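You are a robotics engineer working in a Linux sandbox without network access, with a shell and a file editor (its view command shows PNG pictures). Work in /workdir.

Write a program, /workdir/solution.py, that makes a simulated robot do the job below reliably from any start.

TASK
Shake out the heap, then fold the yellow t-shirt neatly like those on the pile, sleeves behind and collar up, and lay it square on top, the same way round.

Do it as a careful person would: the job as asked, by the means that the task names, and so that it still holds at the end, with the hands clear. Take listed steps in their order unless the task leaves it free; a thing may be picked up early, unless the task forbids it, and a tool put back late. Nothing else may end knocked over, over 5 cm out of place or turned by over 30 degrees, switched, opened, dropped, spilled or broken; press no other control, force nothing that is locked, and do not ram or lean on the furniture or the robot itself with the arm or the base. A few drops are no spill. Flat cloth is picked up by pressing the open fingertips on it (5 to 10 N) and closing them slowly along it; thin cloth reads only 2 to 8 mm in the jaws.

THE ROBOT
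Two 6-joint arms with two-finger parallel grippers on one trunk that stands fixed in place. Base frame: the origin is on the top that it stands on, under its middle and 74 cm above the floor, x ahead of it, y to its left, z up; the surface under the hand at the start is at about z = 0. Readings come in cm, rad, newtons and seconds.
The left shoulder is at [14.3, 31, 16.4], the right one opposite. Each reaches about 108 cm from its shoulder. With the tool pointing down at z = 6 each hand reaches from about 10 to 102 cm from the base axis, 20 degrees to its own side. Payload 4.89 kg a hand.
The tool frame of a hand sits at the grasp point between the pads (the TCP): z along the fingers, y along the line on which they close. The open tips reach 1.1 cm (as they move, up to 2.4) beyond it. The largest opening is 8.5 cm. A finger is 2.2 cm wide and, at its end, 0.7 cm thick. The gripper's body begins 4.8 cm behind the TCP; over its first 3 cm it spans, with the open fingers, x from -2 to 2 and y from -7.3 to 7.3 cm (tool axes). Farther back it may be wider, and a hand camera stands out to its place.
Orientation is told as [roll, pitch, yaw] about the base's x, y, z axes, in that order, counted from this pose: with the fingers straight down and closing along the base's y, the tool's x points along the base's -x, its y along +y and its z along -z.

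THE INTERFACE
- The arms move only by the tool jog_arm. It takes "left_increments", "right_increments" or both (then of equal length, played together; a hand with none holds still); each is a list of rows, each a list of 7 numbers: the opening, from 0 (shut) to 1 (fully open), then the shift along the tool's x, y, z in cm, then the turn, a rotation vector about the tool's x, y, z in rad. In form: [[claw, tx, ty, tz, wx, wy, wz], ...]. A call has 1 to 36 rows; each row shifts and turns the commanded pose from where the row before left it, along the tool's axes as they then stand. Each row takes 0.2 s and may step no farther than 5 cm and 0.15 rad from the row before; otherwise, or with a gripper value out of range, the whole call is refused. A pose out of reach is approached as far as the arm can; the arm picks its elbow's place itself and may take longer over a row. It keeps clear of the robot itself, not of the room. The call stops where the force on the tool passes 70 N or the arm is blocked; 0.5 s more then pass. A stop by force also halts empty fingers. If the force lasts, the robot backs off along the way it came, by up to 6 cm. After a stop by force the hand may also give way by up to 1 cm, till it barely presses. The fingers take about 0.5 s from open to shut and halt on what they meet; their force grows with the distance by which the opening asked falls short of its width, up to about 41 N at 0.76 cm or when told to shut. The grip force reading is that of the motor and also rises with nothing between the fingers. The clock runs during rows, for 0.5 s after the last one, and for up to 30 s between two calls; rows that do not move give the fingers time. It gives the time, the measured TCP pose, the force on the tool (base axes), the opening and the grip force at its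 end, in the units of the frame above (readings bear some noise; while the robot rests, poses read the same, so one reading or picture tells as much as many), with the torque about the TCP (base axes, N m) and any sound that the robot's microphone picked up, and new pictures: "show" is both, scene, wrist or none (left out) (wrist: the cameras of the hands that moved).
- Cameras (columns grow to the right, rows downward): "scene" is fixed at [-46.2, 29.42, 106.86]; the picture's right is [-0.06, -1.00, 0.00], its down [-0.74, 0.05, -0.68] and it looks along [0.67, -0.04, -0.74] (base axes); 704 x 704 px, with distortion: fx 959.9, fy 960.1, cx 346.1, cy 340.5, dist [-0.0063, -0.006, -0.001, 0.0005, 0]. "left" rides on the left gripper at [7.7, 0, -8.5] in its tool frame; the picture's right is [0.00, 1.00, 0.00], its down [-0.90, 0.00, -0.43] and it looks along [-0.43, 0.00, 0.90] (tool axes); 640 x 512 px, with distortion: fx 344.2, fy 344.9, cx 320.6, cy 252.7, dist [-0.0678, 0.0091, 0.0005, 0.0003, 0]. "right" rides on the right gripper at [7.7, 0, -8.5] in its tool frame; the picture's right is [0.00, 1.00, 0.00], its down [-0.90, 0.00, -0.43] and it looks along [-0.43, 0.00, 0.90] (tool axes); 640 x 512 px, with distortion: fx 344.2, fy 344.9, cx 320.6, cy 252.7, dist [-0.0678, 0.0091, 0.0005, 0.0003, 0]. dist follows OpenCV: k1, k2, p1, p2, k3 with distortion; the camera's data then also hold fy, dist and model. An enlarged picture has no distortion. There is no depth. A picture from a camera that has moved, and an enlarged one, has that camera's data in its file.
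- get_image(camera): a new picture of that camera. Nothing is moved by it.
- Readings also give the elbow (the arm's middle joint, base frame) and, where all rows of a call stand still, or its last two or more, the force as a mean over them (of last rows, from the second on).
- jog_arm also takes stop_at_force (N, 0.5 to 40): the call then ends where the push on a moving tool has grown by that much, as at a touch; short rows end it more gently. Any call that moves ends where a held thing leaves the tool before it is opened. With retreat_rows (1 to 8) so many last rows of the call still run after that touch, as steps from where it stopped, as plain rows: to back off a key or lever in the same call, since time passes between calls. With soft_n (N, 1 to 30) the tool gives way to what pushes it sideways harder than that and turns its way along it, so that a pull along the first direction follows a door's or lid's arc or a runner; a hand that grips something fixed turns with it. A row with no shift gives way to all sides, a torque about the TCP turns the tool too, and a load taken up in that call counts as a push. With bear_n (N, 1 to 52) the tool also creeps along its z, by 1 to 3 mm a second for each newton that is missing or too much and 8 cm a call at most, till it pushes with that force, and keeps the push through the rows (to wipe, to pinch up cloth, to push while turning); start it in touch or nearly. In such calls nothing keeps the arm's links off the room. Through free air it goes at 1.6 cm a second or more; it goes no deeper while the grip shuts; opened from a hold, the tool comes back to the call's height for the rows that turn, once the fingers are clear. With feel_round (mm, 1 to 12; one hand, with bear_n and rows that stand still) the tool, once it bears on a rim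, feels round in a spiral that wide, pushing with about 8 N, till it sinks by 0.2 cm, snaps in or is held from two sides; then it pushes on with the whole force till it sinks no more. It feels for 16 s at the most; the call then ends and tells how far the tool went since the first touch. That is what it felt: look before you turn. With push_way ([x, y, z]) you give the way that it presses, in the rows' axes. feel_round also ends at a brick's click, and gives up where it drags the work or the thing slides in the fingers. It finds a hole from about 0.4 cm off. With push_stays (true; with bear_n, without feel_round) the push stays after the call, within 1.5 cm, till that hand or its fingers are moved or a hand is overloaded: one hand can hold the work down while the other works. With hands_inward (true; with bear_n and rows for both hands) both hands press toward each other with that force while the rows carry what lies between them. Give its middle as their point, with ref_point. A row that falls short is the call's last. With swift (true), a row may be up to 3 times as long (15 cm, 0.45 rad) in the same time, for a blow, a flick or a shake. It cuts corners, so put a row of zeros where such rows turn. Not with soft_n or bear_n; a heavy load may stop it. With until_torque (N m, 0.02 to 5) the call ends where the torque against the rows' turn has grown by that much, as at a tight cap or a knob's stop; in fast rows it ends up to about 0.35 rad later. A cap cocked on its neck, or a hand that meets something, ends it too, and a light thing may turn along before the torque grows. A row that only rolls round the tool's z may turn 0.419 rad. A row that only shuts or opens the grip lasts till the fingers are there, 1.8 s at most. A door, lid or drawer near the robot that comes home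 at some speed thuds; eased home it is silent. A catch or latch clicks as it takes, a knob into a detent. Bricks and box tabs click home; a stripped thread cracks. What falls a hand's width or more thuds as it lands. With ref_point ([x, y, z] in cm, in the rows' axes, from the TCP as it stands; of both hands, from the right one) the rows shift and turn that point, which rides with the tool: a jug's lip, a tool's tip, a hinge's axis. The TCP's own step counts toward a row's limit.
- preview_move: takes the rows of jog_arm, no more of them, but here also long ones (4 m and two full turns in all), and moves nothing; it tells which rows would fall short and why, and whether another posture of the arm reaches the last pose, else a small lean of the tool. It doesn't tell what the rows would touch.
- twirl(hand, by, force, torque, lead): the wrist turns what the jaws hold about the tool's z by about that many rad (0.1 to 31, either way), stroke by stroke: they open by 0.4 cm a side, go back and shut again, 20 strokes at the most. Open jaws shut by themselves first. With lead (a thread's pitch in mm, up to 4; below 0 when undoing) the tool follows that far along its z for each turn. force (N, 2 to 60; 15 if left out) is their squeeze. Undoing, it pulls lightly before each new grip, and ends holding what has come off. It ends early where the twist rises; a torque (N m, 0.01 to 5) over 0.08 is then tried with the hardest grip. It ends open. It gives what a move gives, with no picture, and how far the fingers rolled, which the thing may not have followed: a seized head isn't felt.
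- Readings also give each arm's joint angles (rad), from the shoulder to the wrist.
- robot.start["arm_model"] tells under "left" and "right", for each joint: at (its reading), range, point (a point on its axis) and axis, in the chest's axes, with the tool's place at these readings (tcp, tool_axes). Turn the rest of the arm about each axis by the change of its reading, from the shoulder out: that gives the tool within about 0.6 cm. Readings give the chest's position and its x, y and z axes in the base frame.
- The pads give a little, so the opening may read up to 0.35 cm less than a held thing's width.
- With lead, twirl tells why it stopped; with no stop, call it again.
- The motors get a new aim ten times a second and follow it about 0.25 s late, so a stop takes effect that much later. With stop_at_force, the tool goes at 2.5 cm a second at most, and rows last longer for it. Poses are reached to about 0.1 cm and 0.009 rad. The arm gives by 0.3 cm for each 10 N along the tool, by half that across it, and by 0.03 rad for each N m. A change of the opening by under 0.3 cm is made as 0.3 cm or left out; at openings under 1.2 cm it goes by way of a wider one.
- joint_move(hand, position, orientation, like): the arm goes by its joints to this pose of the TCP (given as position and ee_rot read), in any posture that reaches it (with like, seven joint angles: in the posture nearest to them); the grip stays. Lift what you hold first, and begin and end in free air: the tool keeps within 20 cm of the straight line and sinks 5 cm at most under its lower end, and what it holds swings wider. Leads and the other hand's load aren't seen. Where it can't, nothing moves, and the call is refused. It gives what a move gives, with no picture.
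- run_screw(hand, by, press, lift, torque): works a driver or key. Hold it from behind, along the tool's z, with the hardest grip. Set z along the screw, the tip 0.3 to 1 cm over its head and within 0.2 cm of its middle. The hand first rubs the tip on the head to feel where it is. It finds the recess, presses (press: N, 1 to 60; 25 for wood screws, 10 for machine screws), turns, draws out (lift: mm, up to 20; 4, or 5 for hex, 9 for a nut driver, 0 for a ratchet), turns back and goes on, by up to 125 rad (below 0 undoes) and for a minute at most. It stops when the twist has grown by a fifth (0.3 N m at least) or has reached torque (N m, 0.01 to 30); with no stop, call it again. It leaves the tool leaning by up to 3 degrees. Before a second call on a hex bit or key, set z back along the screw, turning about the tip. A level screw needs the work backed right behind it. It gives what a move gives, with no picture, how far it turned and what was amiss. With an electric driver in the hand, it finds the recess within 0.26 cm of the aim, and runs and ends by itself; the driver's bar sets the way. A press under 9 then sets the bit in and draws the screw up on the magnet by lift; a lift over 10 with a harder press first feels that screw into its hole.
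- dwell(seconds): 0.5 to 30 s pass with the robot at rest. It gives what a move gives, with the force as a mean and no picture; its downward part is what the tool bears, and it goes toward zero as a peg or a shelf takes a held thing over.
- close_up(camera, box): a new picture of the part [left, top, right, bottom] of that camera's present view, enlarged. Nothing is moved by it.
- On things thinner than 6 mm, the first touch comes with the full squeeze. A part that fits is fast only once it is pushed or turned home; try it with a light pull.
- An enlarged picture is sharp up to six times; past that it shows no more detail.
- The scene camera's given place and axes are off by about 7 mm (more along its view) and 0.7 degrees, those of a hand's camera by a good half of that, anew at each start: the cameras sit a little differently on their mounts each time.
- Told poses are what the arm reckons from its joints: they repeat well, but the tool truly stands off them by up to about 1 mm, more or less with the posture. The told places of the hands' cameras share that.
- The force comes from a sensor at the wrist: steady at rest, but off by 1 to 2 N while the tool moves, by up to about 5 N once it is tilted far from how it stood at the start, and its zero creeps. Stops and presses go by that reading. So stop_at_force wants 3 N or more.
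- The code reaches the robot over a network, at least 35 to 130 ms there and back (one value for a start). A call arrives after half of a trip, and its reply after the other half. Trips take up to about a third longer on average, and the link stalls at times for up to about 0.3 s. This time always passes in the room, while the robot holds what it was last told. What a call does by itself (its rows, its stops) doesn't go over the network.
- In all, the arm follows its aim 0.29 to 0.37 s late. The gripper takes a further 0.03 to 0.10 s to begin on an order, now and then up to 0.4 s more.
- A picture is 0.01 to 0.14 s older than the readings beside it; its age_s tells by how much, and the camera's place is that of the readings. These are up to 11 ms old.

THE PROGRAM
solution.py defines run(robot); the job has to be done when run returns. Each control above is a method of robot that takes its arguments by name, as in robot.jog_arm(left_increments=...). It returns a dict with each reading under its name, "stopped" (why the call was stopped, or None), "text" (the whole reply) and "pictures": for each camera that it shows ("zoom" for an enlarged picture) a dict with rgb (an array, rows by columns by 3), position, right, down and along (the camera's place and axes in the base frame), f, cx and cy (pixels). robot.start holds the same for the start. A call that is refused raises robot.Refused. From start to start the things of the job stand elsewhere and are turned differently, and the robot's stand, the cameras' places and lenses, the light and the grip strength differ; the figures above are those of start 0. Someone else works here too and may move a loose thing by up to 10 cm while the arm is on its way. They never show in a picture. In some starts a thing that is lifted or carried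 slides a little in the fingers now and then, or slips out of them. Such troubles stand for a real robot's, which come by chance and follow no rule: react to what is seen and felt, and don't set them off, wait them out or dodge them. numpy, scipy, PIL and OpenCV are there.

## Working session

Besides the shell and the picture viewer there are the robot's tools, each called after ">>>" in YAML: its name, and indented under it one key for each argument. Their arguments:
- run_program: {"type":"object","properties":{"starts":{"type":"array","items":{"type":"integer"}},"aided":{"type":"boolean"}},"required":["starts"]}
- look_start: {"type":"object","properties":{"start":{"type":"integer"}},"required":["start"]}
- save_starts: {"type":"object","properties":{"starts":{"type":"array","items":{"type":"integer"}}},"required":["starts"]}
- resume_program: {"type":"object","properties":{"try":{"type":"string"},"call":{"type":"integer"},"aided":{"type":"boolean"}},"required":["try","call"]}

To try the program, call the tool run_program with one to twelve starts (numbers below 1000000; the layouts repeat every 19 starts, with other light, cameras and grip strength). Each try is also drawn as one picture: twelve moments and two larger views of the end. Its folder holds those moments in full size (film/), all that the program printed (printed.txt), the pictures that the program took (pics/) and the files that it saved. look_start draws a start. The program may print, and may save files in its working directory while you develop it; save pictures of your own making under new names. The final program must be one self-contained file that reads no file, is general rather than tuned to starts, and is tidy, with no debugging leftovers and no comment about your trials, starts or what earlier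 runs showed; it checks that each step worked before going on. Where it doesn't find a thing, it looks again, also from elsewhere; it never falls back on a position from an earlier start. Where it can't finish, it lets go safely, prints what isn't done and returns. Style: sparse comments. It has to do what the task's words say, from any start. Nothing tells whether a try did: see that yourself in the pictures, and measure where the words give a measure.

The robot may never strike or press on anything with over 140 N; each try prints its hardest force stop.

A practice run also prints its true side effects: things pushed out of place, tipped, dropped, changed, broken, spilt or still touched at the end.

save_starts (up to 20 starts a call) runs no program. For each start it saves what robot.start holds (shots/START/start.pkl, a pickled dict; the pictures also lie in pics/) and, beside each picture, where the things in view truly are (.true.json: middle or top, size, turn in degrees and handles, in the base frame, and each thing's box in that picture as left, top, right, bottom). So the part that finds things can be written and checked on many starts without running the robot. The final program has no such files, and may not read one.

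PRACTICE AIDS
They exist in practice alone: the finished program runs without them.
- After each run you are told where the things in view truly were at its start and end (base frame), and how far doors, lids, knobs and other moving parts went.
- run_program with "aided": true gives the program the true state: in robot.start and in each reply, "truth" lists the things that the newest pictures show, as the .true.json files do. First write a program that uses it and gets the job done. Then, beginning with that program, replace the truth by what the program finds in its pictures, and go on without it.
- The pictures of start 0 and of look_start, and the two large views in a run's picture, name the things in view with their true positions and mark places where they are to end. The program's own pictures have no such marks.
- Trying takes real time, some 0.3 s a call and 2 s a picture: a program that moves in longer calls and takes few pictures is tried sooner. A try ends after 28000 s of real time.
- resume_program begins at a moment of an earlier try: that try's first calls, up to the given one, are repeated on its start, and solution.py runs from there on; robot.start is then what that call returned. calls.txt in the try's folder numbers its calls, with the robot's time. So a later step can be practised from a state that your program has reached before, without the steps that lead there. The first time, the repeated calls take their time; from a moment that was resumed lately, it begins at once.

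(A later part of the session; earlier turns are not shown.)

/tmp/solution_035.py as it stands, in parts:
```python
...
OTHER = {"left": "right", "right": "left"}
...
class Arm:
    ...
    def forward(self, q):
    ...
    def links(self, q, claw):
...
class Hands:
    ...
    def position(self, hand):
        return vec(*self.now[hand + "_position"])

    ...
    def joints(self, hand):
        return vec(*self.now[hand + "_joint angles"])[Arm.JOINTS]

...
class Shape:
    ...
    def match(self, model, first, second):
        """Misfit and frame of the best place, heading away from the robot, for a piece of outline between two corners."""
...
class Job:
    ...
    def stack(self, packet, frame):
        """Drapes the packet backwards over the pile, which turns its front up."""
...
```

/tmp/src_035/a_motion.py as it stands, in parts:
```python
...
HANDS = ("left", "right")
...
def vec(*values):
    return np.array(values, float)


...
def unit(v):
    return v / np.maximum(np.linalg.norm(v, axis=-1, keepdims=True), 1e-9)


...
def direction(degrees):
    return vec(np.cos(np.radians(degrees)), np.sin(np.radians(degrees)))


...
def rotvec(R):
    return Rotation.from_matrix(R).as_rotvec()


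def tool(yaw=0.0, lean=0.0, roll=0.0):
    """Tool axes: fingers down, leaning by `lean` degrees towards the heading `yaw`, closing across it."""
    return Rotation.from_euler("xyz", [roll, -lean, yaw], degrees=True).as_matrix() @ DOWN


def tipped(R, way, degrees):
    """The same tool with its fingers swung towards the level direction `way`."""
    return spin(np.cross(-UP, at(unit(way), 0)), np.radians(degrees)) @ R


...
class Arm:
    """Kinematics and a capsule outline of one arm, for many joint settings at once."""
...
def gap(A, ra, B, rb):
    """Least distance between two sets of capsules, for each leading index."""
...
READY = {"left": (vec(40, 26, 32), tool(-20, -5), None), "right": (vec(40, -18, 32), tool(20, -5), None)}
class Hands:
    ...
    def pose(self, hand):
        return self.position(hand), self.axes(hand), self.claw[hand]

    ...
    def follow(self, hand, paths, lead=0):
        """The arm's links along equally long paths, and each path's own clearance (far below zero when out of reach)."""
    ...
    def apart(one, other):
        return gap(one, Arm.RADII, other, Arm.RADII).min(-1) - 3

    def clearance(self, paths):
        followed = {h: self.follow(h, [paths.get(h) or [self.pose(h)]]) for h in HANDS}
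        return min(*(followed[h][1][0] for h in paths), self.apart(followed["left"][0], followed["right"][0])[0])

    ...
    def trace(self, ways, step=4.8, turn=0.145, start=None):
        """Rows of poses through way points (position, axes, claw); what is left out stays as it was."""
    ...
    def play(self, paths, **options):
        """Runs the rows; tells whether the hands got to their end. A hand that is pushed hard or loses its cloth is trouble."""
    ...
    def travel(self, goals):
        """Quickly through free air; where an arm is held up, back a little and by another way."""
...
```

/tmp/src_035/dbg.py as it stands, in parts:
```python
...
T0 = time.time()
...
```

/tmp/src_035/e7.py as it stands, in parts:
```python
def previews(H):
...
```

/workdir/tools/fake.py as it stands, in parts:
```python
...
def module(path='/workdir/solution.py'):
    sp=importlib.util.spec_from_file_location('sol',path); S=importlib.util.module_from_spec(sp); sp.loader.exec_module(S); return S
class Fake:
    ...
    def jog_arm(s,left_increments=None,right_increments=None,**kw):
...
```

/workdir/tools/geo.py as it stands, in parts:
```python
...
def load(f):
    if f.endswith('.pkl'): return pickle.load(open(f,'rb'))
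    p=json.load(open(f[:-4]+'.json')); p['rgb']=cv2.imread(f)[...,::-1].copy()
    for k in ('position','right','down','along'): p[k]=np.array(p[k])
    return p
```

```bash
cd /workdir; cat > /tmp/cal2.py <<'E'
import pickle,numpy as np,collections
from scipy.optimize import minimize
rows=pickle.load(open('/tmp/cal.pkl','rb')); N = "base sh up el fore w1 w2 w3 palm cam box heel tips".split()
ok=[x for x in rows if not x[1]]; bad=[x for x in rows if x[1] and x[1][1]=='2' and x[1][0]==x[0]]
print(collections.Counter((x[1][:3]) for x in rows if x[1]))
D=collections.defaultdict(lambda:[[],[]])
for k,L in enumerate((ok,bad)):
    for x in L: D[tuple(sorted(x[4:6]))][k].append(float(x[3]))
for p,(a,b) in sorted(D.items(),key=lambda t:-len(t[1][0])-len(t[1][1]))[:32]: print(p,'ok',len(a),np.sort(a)[:6].tolist(),'stop',np.sort(b).tolist())
print([ (m,sum(x[0]==m for x in ok),sum(x[0]==m for x in bad)) for m in('left','right')])
E
python /tmp/cal2.py
```

```text
Counter({('right', '2', 'the arm would meet the other arm'): 88, ('left', '2', 'the arm would meet the other arm'): 79})
('cam', 'w3') ok 37 [-3.8, -3.7, -1.8, -1.7, -1.3, -1.2] stop [-1.3, -0.8, -0.7, -0.6, -0.6, -0.6, 0.0, 0.1, 0.3, 1.2, 1.2, 1.4, 1.5, 2.7, 3.2, 3.2, 3.5, 3.8, 4.1, 4.4, 4.9]
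('cam', 'palm') ok 51 [-3.1, -3.0, -2.9, -2.5, -2.3, -1.6] stop [-1.4, -0.6, -0.2]
('box', 'cam') ok 41 [-2.4, -2.4, -1.9, -1.8, -1.6, -0.7] stop [-0.1, 0.1, 0.4, 2.0, 5.0]
('w2', 'w3') ok 19 [0.2, 0.3, 1.1, 1.5, 1.6, 1.6] stop [-0.5, 0.3, 0.9, 1.1, 1.2, 1.2, 1.3, 1.6, 1.8, 1.9, 2.4, 2.5, 2.7, 2.7, 3.0, 3.9, 4.3, 4.3, 4.4, 4.6, 5.1, 5.1, 5.4, 6.0, 6.3]
('box', 'w2') ok 22 [-0.9, -0.8, -0.3, -0.2, 0.7, 1.0] stop [-0.6, -0.5, -0.0, 0.5, 1.0, 1.0, 1.6, 1.9, 2.0, 2.3, 3.3, 5.7]
('cam', 'w2') ok 26 [-3.9, -2.4, -1.4, -1.1, -0.8, -0.7] stop [-2.0, -0.0, 0.7, 0.8, 2.2, 3.1, 6.1]
('palm', 'w3') ok 19 [-1.8, -1.5, -0.8, -0.2, -0.2, 0.3] stop [-1.2, 0.1, 1.0, 1.7, 1.7, 1.8, 1.8, 2.1, 2.4, 2.8, 3.2, 3.3, 7.9]
('box', 'palm') ok 30 [-2.8, -2.4, -1.9, -1.9, -1.8, -0.9] stop []
('cam', 'cam') ok 26 [-3.7, -1.6, -1.2, -1.2, -0.8, -0.8] stop [-4.0, -1.1, 2.9]
('palm', 'palm') ok 28 [-3.8, -2.8, -2.8, -2.2, -1.6, -1.2] stop [-1.9]
('palm', 'w2') ok 8 [-0.1, 0.4, 1.8, 1.9, 2.6, 2.7] stop [-2.4, -0.2, -0.2, -0.1, -0.0, 0.1, 0.2, 0.3, 1.4, 2.7, 4.1, 4.1, 4.2, 4.7, 9.1]
('box', 'w3') ok 7 [-2.1, -0.7, 0.6, 1.3, 1.7, 3.1] stop [-0.7, -0.1, 0.5, 1.1, 1.7, 1.9, 3.0, 4.6, 5.0, 6.1]
('w1', 'w2') ok 9 [1.8, 1.9, 2.1, 2.8, 2.8, 3.0] stop [2.1, 2.5, 2.6, 2.7, 2.8, 5.8]
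('cam', 'up') ok 11 [1.1, 1.2, 2.1, 2.4, 2.5, 2.6] stop [5.1, 5.2]
('palm', 'tips') ok 12 [-2.0, -1.7, -1.2, -0.3, -0.2, 0.2] stop []
('box', 'box') ok 10 [-1.6, 0.7, 1.1, 1.3, 2.0, 2.3] stop []
('cam', 'tips') ok 8 [-2.0, -1.8, -0.6, -0.4, 0.1, 0.3] stop [-1.5]
('box', 'tips') ok 5 [1.1, 1.1, 1.7, 1.9, 2.3] stop [1.3, 1.4]
('cam', 'heel') ok 6 [-2.6, -1.4, -0.8, 0.5, 1.5, 3.5] stop [-0.4]
('cam', 'sh') ok 5 [0.3, 0.6, 1.0, 2.5, 3.4] stop [0.4, 1.8]
('tips', 'w3') ok 1 [-1.8] stop [-1.9, -0.8, 1.2, 3.6, 6.5]
('palm', 'sh') ok 2 [1.9, 2.1] stop [1.9, 2.5, 2.5]
('heel', 'palm') ok 4 [-1.9, 0.3, 1.5, 1.7] stop [3.6]
('box', 'heel') ok 4 [-1.7, -1.1, 0.4, 2.3] stop [0.1]
('cam', 'w1') ok 1 [2.7] stop [3.9, 4.0, 6.4]
('up', 'w3') ok 0 [] stop [3.4, 6.7, 7.2, 7.2]
('w3', 'w3') ok 0 [] stop [4.7, 6.0, 8.1, 8.2]
('w2', 'w2') ok 0 [] stop [4.4, 5.8, 5.9, 6.9]
('heel', 'w3') ok 2 [0.7, 1.8] stop [3.2]
('up', 'w2') ok 2 [0.6, 1.3] stop [5.1]
('cam', 'el') ok 2 [0.1, 2.8] stop [2.2]
('el', 'w3') ok 0 [] stop [2.9, 4.2, 8.7]
[('left', 175, 79), ('right', 230, 88)]
```

```bash
cd /workdir; cat > src/x5.py <<'E'


import os
SIDE_ = {"left": 1, "right": -1}
def run(robot):
    H = Hands(robot); H.walls = vec(64, 55.5)
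    seed = int(os.getcwd().split("start")[-1]) if "start" in os.getcwd() else 0
    rng = np.random.default_rng(seed + 100)
    H.travel({h: (*READY[h][:2], 0.5) for h in HANDS})
    out, r = [], Arm.RADII
    def rows(h, poses):
        p, R, _ = H.pose(h); table = []
        for q, Q, claw in poses:
            table.append([float(v) for v in (claw, *(R.T @ (q - p)), *rotvec(R.T @ Q))]); p, R = q, Q
        return table
    def hands_gap(A, B): return gap(A[:, 8:], r[8:], B[:, 8:], r[8:]).min()
    while len(out) < 22 and time.time() - T0 < 480:
        n = 40
        G = {h: [(vec(rng.uniform(18, 55), rng.uniform(-8, 38) , rng.uniform(15, 26)), tipped(tool(rng.uniform(-100, 100)), direction(rng.uniform(0, 360)), rng.uniform(0, 42)), 0.5) for _ in range(n)] for h in HANDS}
        F = {h: H.follow(h, [[g] for g in G[h]], lead=5) for h in HANDS}
        ok = {h: np.flatnonzero(F[h][1] > 1.8) for h in HANDS}
        for i, j in [(i, j) for i in ok["left"][:8] for j in ok["right"][:8]]:
            A, B = F["left"][0][i], F["right"][0][j]
            if not 0.5 < H.apart(A, B) + 3 < 2.5 or hands_gap(A, B) < 3.5: continue
            goal = {"left": G["left"][i], "right": G["right"][j]}
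            done = False
            for _ in range(6):
                mover = HANDS[rng.integers(2)]
                d = 14 * unit(rng.normal(size=3) + vec(0, SIDE_[mover], 0.3))
                pre = dict(goal); pre[mover] = (goal[mover][0] + d, *goal[mover][1:])
                if pre[mover][0][2] < 15: continue
                paths = H.trace({h: [pre[h]] for h in HANDS}, 8, 0.3)
                L = {h: H.follow(h, [paths[h]]) for h in HANDS}
                if min(L[h][1][0] for h in HANDS) < 1.5 or H.apart(L["left"][0], L["right"][0])[0] + 3 < 10: continue
                if not H.play(paths, swift=True): H.play(H.trace({h: [pre[h]] for h in HANDS}))
                path = H.trace({mover: [goal[mover]]}, 2)
                if H.clearance(path) < -3: break
                table = rows(mover, path[mover])
                pv = robot.preview_move(**{mover + "_increments": table})["text"]
                H.now = robot.jog_arm(**{mover + "_increments": table})
                out.append((pre, goal, mover, pv, {k: v for k, v in H.now.items() if k not in ("pictures", "truth")}))
                try: H.play(H.trace({mover: [pre[mover]]}, 9, 0.3), swift=True)
                except Trouble: pass
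                done = True
                break
            if done: break
        else:
            if rng.random() < 0.2:
                try: H.travel({h: (*READY[h][:2], 0.5) for h in HANDS})
                except Trouble: break
    pickle.dump((out, robot.start["arm_model"]), open("previews.dat", "wb"))
    print(len(out), time.time() - T0)
E
tools/mk.sh src/a_motion.py src/b_see.py src/dbg.py src/x5.py; cd /tmp/fk; timeout 100 python - <<'E'
import sys,time; sys.path.insert(0,'/workdir/tools')
from fake import *
S=module(); F=Fake(S,3); n=[0]; t=time.time()
def pv(**k): n[0]+=1; return dict(text='x')
F.preview_move=pv; S.T0=time.time()-450
S.run(F); print(F.st['time_s'])
E
```

```text
22 466.8380026817322
119.00000000000003
```

>>> run_program:
  starts: [0,1,2,3,4,5,6,7,8,9]
  aided: true

```text
start 0: the program ran to its end; ended at 160 s after 101 calls; force stops 0; side effects: none; picture: runs/037_start0/film.png
truly, at the start (base frame, cm): yellow t-shirt middle [27.6, 47.9, 3.5], its own corners (two of the hem, then the upper outer ends) [[19.7, 49.9, 0.2], [27.5, 50.3, 0.1], [27.3, 37.9, 0.1], [23.0, 56.2, 0.3]], the middle of its top edge [35.7, 41.1, 0.2], 17% lying open; folded blue t-shirt middle [22.9, -15.4, 5.2], turned -59.0 degrees; folded red t-shirt middle [23.5, -15.9, 3.1], turned -58.0 degrees; folded grey t-shirt middle [23.7, -15.1, 1.0], turned -61.0 degrees
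truly, at the end (base frame, cm): yellow t-shirt middle [27.6, 47.9, 3.5], its own corners (two of the hem, then the upper outer ends) [[19.7, 49.9, 0.2], [27.5, 50.3, 0.1], [27.3, 37.9, 0.1], [23.0, 56.2, 0.3]], the middle of its top edge [35.7, 41.1, 0.2], 17% lying open; folded blue t-shirt middle [22.9, -15.4, 5.2], turned -59.0 degrees; folded red t-shirt middle [23.5, -15.9, 3.1], turned -58.0 degrees; folded grey t-shirt middle [23.7, -15.1, 1.0], turned -61.0 degrees
  tight travel -23.4 (-23.4, 'left', 'joint/reach', 0)
22 261.76071786880493

start 1: the program ran to its end; ended at 158 s after 102 calls; force stops 0; side effects: none; picture: runs/037_start1/film.png
truly, at the start (base frame, cm): yellow t-shirt middle [30.3, 27.9, 3.5], its own corners (two of the hem, then the upper outer ends) [[22.6, 30.3, 0.2], [30.4, 30.2, 0.1], [29.4, 17.9, 0.1], [26.3, 36.4, 0.3]], the middle of its top edge [38.0, 20.5, 0.2], 17% lying open; folded blue t-shirt middle [18.0, -17.6, 5.2], turned -82.0 degrees; folded red t-shirt middle [18.7, -17.7, 3.1], turned -81.0 degrees; folded grey t-shirt middle [19.2, -17.0, 1.0], turned -83.0 degrees
truly, at the end (base frame, cm): yellow t-shirt middle [30.3, 27.9, 3.5], its own corners (two of the hem, then the upper outer ends) [[22.6, 30.3, 0.2], [30.4, 30.2, 0.1], [29.4, 17.9, 0.1], [26.3, 36.4, 0.3]], the middle of its top edge [38.0, 20.5, 0.2], 17% lying open; folded blue t-shirt middle [18.0, -17.6, 5.2], turned -82.0 degrees; folded red t-shirt middle [18.7, -17.7, 3.1], turned -81.0 degrees; folded grey t-shirt middle [19.2, -17.0, 1.0], turned -83.0 degrees
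  tight travel 0.6 (0.6, 'left', 'wall', 'w1', 0)
22 178.835928440094

start 2: the program ran to its end; ended at 161 s after 104 calls; force stops 0; side effects: none; picture: runs/037_start2/film.png
truly, at the start (base frame, cm): yellow t-shirt middle [31.6, 47.7, 3.5], its own corners (two of the hem, then the upper outer ends) [[23.6, 47.1, 0.2], [30.9, 49.9, 0.1], [34.5, 38.2, 0.1], [24.7, 54.2, 0.3]], the middle of its top edge [41.5, 43.8, 0.2], 17% lying open; folded blue t-shirt middle [22.6, -14.1, 5.2], turned -117.0 degrees; folded red t-shirt middle [22.5, -14.6, 3.1], turned -116.0 degrees; folded grey t-shirt middle [23.2, -14.1, 1.0], turned -118.0 degrees
truly, at the end (base frame, cm): yellow t-shirt middle [31.6, 47.7, 3.5], its own corners (two of the hem, then the upper outer ends) [[23.6, 47.1, 0.2], [30.9, 49.9, 0.1], [34.5, 38.2, 0.1], [24.7, 54.2, 0.3]], the middle of its top edge [41.5, 43.8, 0.2], 17% lying open; folded blue t-shirt middle [22.6, -14.1, 5.2], turned -117.0 degrees; folded red t-shirt middle [22.5, -14.6, 3.1], turned -116.0 degrees; folded grey t-shirt middle [23.2, -14.1, 1.0], turned -118.0 degrees
  tight travel -9.3 (-9.2, 'left', 'joint/reach', 0)
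stopped: stopped in row 7 (left hand): the arm was blocked (hand on something outside); the commanded pose is now the measured one
stopped: stopped in row 1 (left hand): the arm was blocked (hand on something outside); the commanded pose is now the measured one
22 220.8000180721283

start 3: the program ran to its end; ended at 188 s after 103 calls; force stops 0; side effects: none; picture: runs/037_start3/film.png
truly, at the start (base frame, cm): yellow t-shirt middle [29.4, 35.9, 3.5], its own corners (two of the hem, then the upper outer ends) [[21.8, 33.0, 0.2], [28.1, 37.8, 0.1], [34.9, 27.5, 0.1], [20.9, 40.1, 0.3]], the middle of its top edge [40.0, 34.8, 0.2], 17% lying open; folded blue t-shirt middle [28.7, -20.3, 5.2], turned -113.0 degrees; folded red t-shirt middle [28.6, -21.0, 3.1], turned -112.0 degrees; folded grey t-shirt middle [29.3, -20.5, 1.0], turned -115.0 degrees
truly, at the end (base frame, cm): yellow t-shirt middle [29.4, 35.9, 3.5], its own corners (two of the hem, then the upper outer ends) [[21.8, 33.0, 0.2], [28.1, 37.8, 0.1], [34.9, 27.5, 0.1], [20.9, 40.1, 0.3]], the middle of its top edge [40.0, 34.8, 0.2], 17% lying open; folded blue t-shirt middle [28.7, -20.3, 5.2], turned -113.0 degrees; folded red t-shirt middle [28.6, -21.0, 3.1], turned -112.0 degrees; folded grey t-shirt middle [29.3, -20.5, 1.0], turned -115.0 degrees
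22 254.3415470123291

start 4: the program ran to its end; ended at 168 s after 106 calls; force stops 0; side effects: none; picture: runs/037_start4/film.png
truly, at the start (base frame, cm): yellow t-shirt middle [31.5, 29.6, 3.5], its own corners (two of the hem, then the upper outer ends) [[23.4, 29.2, 0.2], [30.8, 31.8, 0.1], [34.1, 19.9, 0.1], [24.7, 36.3, 0.3]], the middle of its top edge [41.2, 25.3, 0.2], 18% lying open; folded blue t-shirt middle [25.8, -21.8, 5.2], turned -78.0 degrees; folded red t-shirt middle [26.5, -21.9, 3.1], turned -77.0 degrees
truly, at the end (base frame, cm): yellow t-shirt middle [31.5, 29.6, 3.5], its own corners (two of the hem, then the upper outer ends) [[23.4, 29.2, 0.2], [30.8, 31.8, 0.1], [34.1, 19.9, 0.1], [24.7, 36.3, 0.3]], the middle of its top edge [41.2, 25.3, 0.2], 18% lying open
  tight travel -3.0 (-3.0, 'left', 'joint/reach', 0)
22 256.0313379764557

start 5: the program ran to its end; ended at 149 s after 95 calls; force stops 0; side effects: none; picture: runs/037_start5/film.png
truly, at the start (base frame, cm): yellow t-shirt middle [28.8, 28.5, 3.5], its own corners (two of the hem, then the upper outer ends) [[20.7, 28.9, 0.2], [28.3, 30.8, 0.1], [30.5, 18.7, 0.1], [22.6, 35.7, 0.3]], the middle of its top edge [38.1, 23.4, 0.2], 17% lying open
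truly, at the end (base frame, cm): yellow t-shirt middle [28.8, 28.5, 3.5], its own corners (two of the hem, then the upper outer ends) [[20.7, 28.9, 0.2], [28.3, 30.8, 0.1], [30.5, 18.7, 0.1], [22.6, 35.7, 0.3]], the middle of its top edge [38.1, 23.4, 0.2], 17% lying open; folded blue t-shirt middle [20.5, -13.8, 5.2], turned -76.0 degrees; folded red t-shirt middle [21.1, -13.9, 3.1], turned -74.0 degrees; folded grey t-shirt middle [21.6, -13.1, 1.0], turned -77.0 degrees
  tight travel -4.5 (-4.4, 'left', 'joint/reach', 0)
22 217.06689476966858

start 6: the program ran to its end; ended at 159 s after 98 calls; force stops 0; side effects: none; picture: runs/037_start6/film.png
truly, at the start (base frame, cm): yellow t-shirt middle [27.6, 27.3, 3.5], its own corners (two of the hem, then the upper outer ends) [[19.6, 26.7, 0.2], [26.9, 29.5, 0.1], [30.6, 17.8, 0.1], [20.7, 33.8, 0.3]], the middle of its top edge [37.5, 23.4, 0.2], 17% lying open; folded blue t-shirt middle [18.9, -14.4, 5.2], turned -91.0 degrees; folded red t-shirt middle [19.2, -15.1, 3.1], turned -90.0 degrees; folded grey t-shirt middle [19.7, -14.7, 1.0], turned -93.0 degrees
truly, at the end (base frame, cm): yellow t-shirt middle [27.6, 27.3, 3.5], its own corners (two of the hem, then the upper outer ends) [[19.6, 26.7, 0.2], [26.9, 29.5, 0.1], [30.6, 17.8, 0.1], [20.7, 33.8, 0.3]], the middle of its top edge [37.5, 23.4, 0.2], 17% lying open; folded blue t-shirt middle [18.9, -14.4, 5.2], turned -91.0 degrees; folded red t-shirt middle [19.2, -15.1, 3.1], turned -90.0 degrees
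22 190.72814869880676

start 7: the program ran to its end; ended at 156 s after 103 calls; force stops 0; side effects: none; picture: runs/037_start7/film.png
truly, at the start (base frame, cm): yellow t-shirt middle [28.8, 20.2, 3.5], its own corners (two of the hem, then the upper outer ends) [[20.9, 22.0, 0.2], [28.7, 22.5, 0.1], [28.6, 10.1, 0.1], [24.1, 28.4, 0.3]], the middle of its top edge [36.9, 13.4, 0.2], 17% lying open
truly, at the end (base frame, cm): yellow t-shirt middle [28.8, 20.2, 3.5], its own corners (two of the hem, then the upper outer ends) [[20.9, 22.0, 0.2], [28.7, 22.5, 0.1], [28.6, 10.1, 0.1], [24.1, 28.4, 0.3]], the middle of its top edge [36.9, 13.4, 0.2], 17% lying open
22 230.21890306472778

start 8: the program ran to its end; ended at 166 s after 101 calls; force stops 0; side effects: none; picture: runs/037_start8/film.png
truly, at the start (base frame, cm): yellow t-shirt middle [26.0, 28.6, 3.5], its own corners (two of the hem, then the upper outer ends) [[18.2, 30.8, 0.2], [26.0, 30.9, 0.1], [25.4, 18.6, 0.1], [21.7, 37.0, 0.3]], the middle of its top edge [33.9, 21.5, 0.2], 17% lying open; folded blue t-shirt middle [22.2, -19.1, 5.2], turned -75.0 degrees; folded red t-shirt middle [22.9, -19.2, 3.1], turned -74.0 degrees; folded grey t-shirt middle [23.3, -18.4, 1.0], turned -76.0 degrees
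truly, at the end (base frame, cm): yellow t-shirt middle [26.0, 28.6, 3.5], its own corners (two of the hem, then the upper outer ends) [[18.2, 30.8, 0.2], [26.0, 30.9, 0.1], [25.4, 18.6, 0.1], [21.7, 37.0, 0.3]], the middle of its top edge [33.9, 21.5, 0.2], 17% lying open; folded blue t-shirt middle [22.2, -19.1, 5.2], turned -75.0 degrees; folded red t-shirt middle [22.9, -19.2, 3.1], turned -74.0 degrees; folded grey t-shirt middle [23.3, -18.4, 1.0], turned -76.0 degrees
22 220.95701599121094

start 9: the program ran to its end; ended at 158 s after 103 calls; force stops 0; side effects: none; picture: runs/037_start9/film.png
truly, at the start (base frame, cm): yellow t-shirt middle [26.6, 27.2, 3.5], its own corners (two of the hem, then the upper outer ends) [[19.3, 30.6, 0.2], [27.0, 29.5, 0.1], [24.4, 17.4, 0.1], [23.7, 36.2, 0.3]], the middle of its top edge [33.2, 18.9, 0.2], 17% lying open
truly, at the end (base frame, cm): yellow t-shirt middle [26.6, 27.2, 3.5], its own corners (two of the hem, then the upper outer ends) [[19.3, 30.6, 0.2], [27.0, 29.5, 0.1], [24.4, 17.4, 0.1], [23.7, 36.2, 0.3]], the middle of its top edge [33.2, 18.9, 0.2], 17% lying open; folded blue t-shirt middle [14.5, -20.3, 5.2], turned -95.0 degrees; folded red t-shirt middle [14.6, -21.3, 3.1], turned -93.0 degrees; folded grey t-shirt middle [15.2, -20.9, 1.0], turned -96.0 degrees
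22 181.38880467414856
```

```bash
cd /workdir; cat > /tmp/cal.py <<'E'
import sys,re,glob,pickle,os,collections; sys.path.insert(0,'/workdir/tools')
from fake import *
S=module('/tmp/solution_035.py'); N = "base sh up el fore w1 w2 w3 palm cam box heel tips".split(); r=S.Arm.RADII
class R_: pass
rows=[]
for f in sorted(glob.glob('/workdir/runs/037_*/previews.dat')):
    out,model=pickle.load(open(f,'rb'))
    for pre,goal,mover,pv,now in out:
        R=R_(); R.start=dict(now,arm_model=model); H=S.Hands(R); oth=S.OTHER[mover]
        m=re.search(r'\(row \d+: ([^;]*); short by ([\d.]+) cm and ([\d.]+)',pv)
        short=np.linalg.norm(H.position(mover)-goal[mover][0])
        A,B=(H.arms[h].links(H.joints(h)[None],[0.5]) for h in (mover,oth))
        G=np.array([[S.gap(A[:,a:a+1],r[a:a+1],B[:,b:b+1],r[b:b+1])[0] for b in range(13)] for a in range(13)])
        i=np.unravel_index(G.argmin(),G.shape)
        rem=[l for l in now['text'].splitlines() if re.match(r'(left|right) hand',l)]
        rows.append(dict(mover=mover,pv=m and (m[1],float(m[2])),short=round(float(short),1),G=G,g=round(float(G.min()),1),pair=(N[i[0]],N[i[1]]),A=A[0],B=B[0],rem=rem,stopped=now['stopped'],F=[H.arms[h].forward(H.joints(h)[None]) for h in (mover,oth)],oshort=np.linalg.norm(H.position(oth)-goal[oth][0])))
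pickle.dump(rows,open('/tmp/cal.pkl','wb'))
print(len(rows),collections.Counter((x['short']>0.5,bool(x['pv'])) for x in rows))
print([x['rem'] for x in rows if x['rem']][:3])
D=collections.defaultdict(lambda:[[],[]])
for x in rows: D[tuple(sorted(x['pair']))][int(x['short']>0.5)].append(x['g'])
for p,(a,b) in sorted(D.items(),key=lambda t:-len(t[1][0])-len(t[1][1]))[:32]: print(p,'ok',len(a),np.sort(a)[:6].tolist(),'stop',np.sort(b).tolist())
print([(x['short'],x['pv'] and x['pv'][1]) for x in rows if x['short']>.5 or x['pv']][:50])
E
python /tmp/cal.py
```

```text
220 Counter({(False, False): 142, (True, True): 71, (False, True): 7})
[['right hand out of reach, approached as far as the arm can: row 7 (row 7: the arm would meet the other arm; short by 1.6 cm and 0.0 rad)'], ['right hand out of reach, approached as far as the arm can: row 7 (row 7: the arm would meet the other arm; short by 0.9 cm and 0.0 rad)'], ['right hand out of reach, approached as far as the arm can: row 8 (row 8: the arm would meet the other arm; short by 1.8 cm and 0.0 rad)']]
('w2', 'w3') ok 29 [0.5, 0.5, 0.7, 1.0, 1.1, 1.2] stop [1.2, 1.4, 1.7, 2.5, 2.9, 3.0, 3.0, 3.2, 3.3, 3.8, 4.0, 4.1, 4.1, 4.3, 4.4, 4.8, 5.0, 5.4, 6.2, 6.5, 7.1, 7.7]
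('cam', 'up') ok 21 [0.6, 0.8, 0.9, 1.1, 1.1, 1.2] stop [3.3, 4.0, 6.2, 6.5]
('box', 'w2') ok 22 [0.8, 0.8, 0.8, 1.0, 1.0, 1.0] stop [2.4]
('cam', 'w3') ok 16 [0.6, 0.6, 0.7, 0.8, 1.2, 1.2] stop [2.6, 2.9, 3.0, 3.5]
('cam', 'w2') ok 18 [0.6, 0.7, 0.7, 0.8, 1.0, 1.1] stop [7.3]
('w1', 'w2') ok 6 [1.7, 1.9, 1.9, 2.3, 2.3, 2.7] stop [1.9, 2.0, 2.0, 2.2, 2.5, 2.9, 3.3, 4.6]
('palm', 'w3') ok 8 [1.1, 1.5, 1.9, 2.2, 2.2, 2.2] stop [2.7, 2.8, 3.8, 4.5, 4.8]
('box', 'w3') ok 8 [1.2, 1.6, 1.8, 1.9, 2.0, 2.0] stop [1.8, 3.0, 3.2, 4.9]
('palm', 'w2') ok 9 [0.5, 0.6, 0.7, 1.2, 1.6, 2.3] stop []
('up', 'w3') ok 1 [0.6] stop [3.1, 4.6, 7.2, 10.0, 12.0]
('palm', 'up') ok 1 [1.6] stop [2.0, 2.6, 3.0]
('cam', 'w1') ok 3 [0.9, 1.8, 1.8] stop [2.5]
('cam', 'sh') ok 3 [1.2, 1.3, 2.0] stop []
('w2', 'w2') ok 0 [] stop [6.0, 8.2, 8.6]
('up', 'w2') ok 2 [2.0, 2.5] stop []
('palm', 'sh') ok 1 [1.8] stop [2.5]
('sh', 'tips') ok 1 [1.9] stop [2.5]
('palm', 'w1') ok 0 [] stop [3.1]
('heel', 'w3') ok 0 [] stop [6.0]
('box', 'palm') ok 0 [] stop [4.1]
('cam', 'cam') ok 0 [] stop [7.2]
('box', 'up') ok 0 [] stop [2.8]
('heel', 'sh') ok 0 [] stop [2.3]
('el', 'w3') ok 0 [] stop [11.9]
('w3', 'w3') ok 0 [] stop [5.7]
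[(1.6, 1.6), (0.8, 0.9), (1.9, 1.8), (0.9, 1.0), (2.5, 0.5), (2.4, 0.7), (2.6, 0.9), (1.3, 1.4), (1.8, 1.8), (3.9, 1.9), (3.3, 1.2), (1.6, 1.6), (1.1, 1.1), (3.3, 1.4), (7.7, 1.7), (5.8, 0.5), (3.1, 1.1), (8.6, 1.5), (2.1, 0.3), (2.8, 0.7), (2.3, 0.6), (4.9, 1.5), (3.1, 1.1), (3.6, 1.5), (0.3, 0.3), (8.2, 2.0), (2.0, 0.3), (4.1, 0.5), (1.1, 1.1), (1.6, 1.6), (8.5, 1.4), (0.7, 0.7), (3.8, 1.7), (2.9, 0.9), (4.7, 0.7), (2.5, 0.5), (2.4, 0.7), (0.5, 0.5), (2.5, 0.5), (0.6, 0.6), (1.5, 1.5), (5.3, 1.4), (0.7, 0.8), (2.5, 0.8), (8.1, 1.1), (0.4, 0.4), (0.7, 0.8), (5.4, 1.4), (8.7, 0.7), (0.7, 0.6)]
```

```bash
cd /workdir; cat > /tmp/cal2.py <<'E'
import sys,pickle,itertools; sys.path.insert(0,'/workdir/tools')
from fake import *
S=module('/tmp/solution_035.py')
rows=pickle.load(open('/tmp/cal.pkl','rb'))
stop=np.array([bool(x['pv']) for x in rows])
def pts(F):
    x,R,P,_=F; x,R,P=x[0],R[0],P[0]; Z=R[:,2]; inw=S.unit(P[1]-P[0])
    d={f'P{i}':P[i] for i in range(6)}; d['E']=P[2]+13.1*inw
    for k in (0,5,10,15,20): d[f'x{k}']=x-k*Z
    return d
A=[pts(x['F'][0]) for x in rows]; B=[pts(x['F'][1]) for x in rows]
names=list(A[0]); segs=list(itertools.combinations_with_replacement(names,2))
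def arr(A): return np.array([[(a[i],a[j]) for i,j in segs] for a in A])
a,b=arr(A),arr(B); z=np.zeros(1)
D=np.stack([S.gap(a[:,i:i+1,None][:, :, 0][:,None].repeat(len(segs),1),z,b[:,:,None],z) for i in range(len(segs))],1)
print(D.shape, np.linalg.norm(A[0]['P5']-A[0]['x0']),[np.linalg.norm(A[0][f'P{i}']-A[0][f'P{i+1}']).round(1) for i in range(5)])
left=stop.copy()
for it in range(8):
    m=np.minimum(np.sort(D[~stop],0)[0]+0.2,np.sort(D[stop],0)[1])
    c=((D[left]<m+0.5)).sum(0)
    o=np.argsort(-c.ravel())[:4]
    print([(segs[i],segs[j],int(c[i,j]),m[i,j].round(1)) for i,j in zip(*np.unravel_index(o,c.shape))])
    i,j=np.unravel_index(o[0],c.shape); left&=~(D[:,i,j]<m[i,j]+.5); print(left.sum())
E
python /tmp/cal2.py
```

```text
(220, 78, 78) 14.200007042251778 [np.float64(13.8), np.float64(44.5), np.float64(39.2), np.float64(12.7), np.float64(14.2)]
[(('P0', 'P0'), ('P0', 'P0'), 78, np.float64(84.0)), (('P0', 'P0'), ('P0', 'P1'), 22, np.float64(70.2)), (('P0', 'P0'), ('P1', 'P1'), 22, np.float64(70.2)), (('P1', 'P1'), ('P0', 'P0'), 6, np.float64(70.2))]
0
[(('P0', 'P0'), ('P0', 'P0'), 0, np.float64(84.0)), (('P0', 'P0'), ('P0', 'P1'), 0, np.float64(70.2)), (('P0', 'P0'), ('P0', 'P2'), 0, np.float64(70.0)), (('P0', 'P0'), ('P0', 'P3'), 0, np.float64(54.3))]
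0
[(('P0', 'P0'), ('P0', 'P0'), 0, np.float64(84.0)), (('P0', 'P0'), ('P0', 'P1'), 0, np.float64(70.2)), (('P0', 'P0'), ('P0', 'P2'), 0, np.float64(70.0)), (('P0', 'P0'), ('P0', 'P3'), 0, np.float64(54.3))]
0
[(('P0', 'P0'), ('P0', 'P0'), 0, np.float64(84.0)), (('P0', 'P0'), ('P0', 'P1'), 0, np.float64(70.2)), (('P0', 'P0'), ('P0', 'P2'), 0, np.float64(70.0)), (('P0', 'P0'), ('P0', 'P3'), 0, np.float64(54.3))]
0
[(('P0', 'P0'), ('P0', 'P0'), 0, np.float64(84.0)), (('P0', 'P0'), ('P0', 'P1'), 0, np.float64(70.2)), (('P0', 'P0'), ('P0', 'P2'), 0, np.float64(70.0)), (('P0', 'P0'), ('P0', 'P3'), 0, np.float64(54.3))]
0
[(('P0', 'P0'), ('P0', 'P0'), 0, np.float64(84.0)), (('P0', 'P0'), ('P0', 'P1'), 0, np.float64(70.2)), (('P0', 'P0'), ('P0', 'P2'), 0, np.float64(70.0)), (('P0', 'P0'), ('P0', 'P3'), 0, np.float64(54.3))]
0
[(('P0', 'P0'), ('P0', 'P0'), 0, np.float64(84.0)), (('P0', 'P0'), ('P0', 'P1'), 0, np.float64(70.2)), (('P0', 'P0'), ('P0', 'P2'), 0, np.float64(70.0)), (('P0', 'P0'), ('P0', 'P3'), 0, np.float64(54.3))]
0
[(('P0', 'P0'), ('P0', 'P0'), 0, np.float64(84.0)), (('P0', 'P0'), ('P0', 'P1'), 0, np.float64(70.2)), (('P0', 'P0'), ('P0', 'P2'), 0, np.float64(70.0)), (('P0', 'P0'), ('P0', 'P3'), 0, np.float64(54.3))]
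0
```

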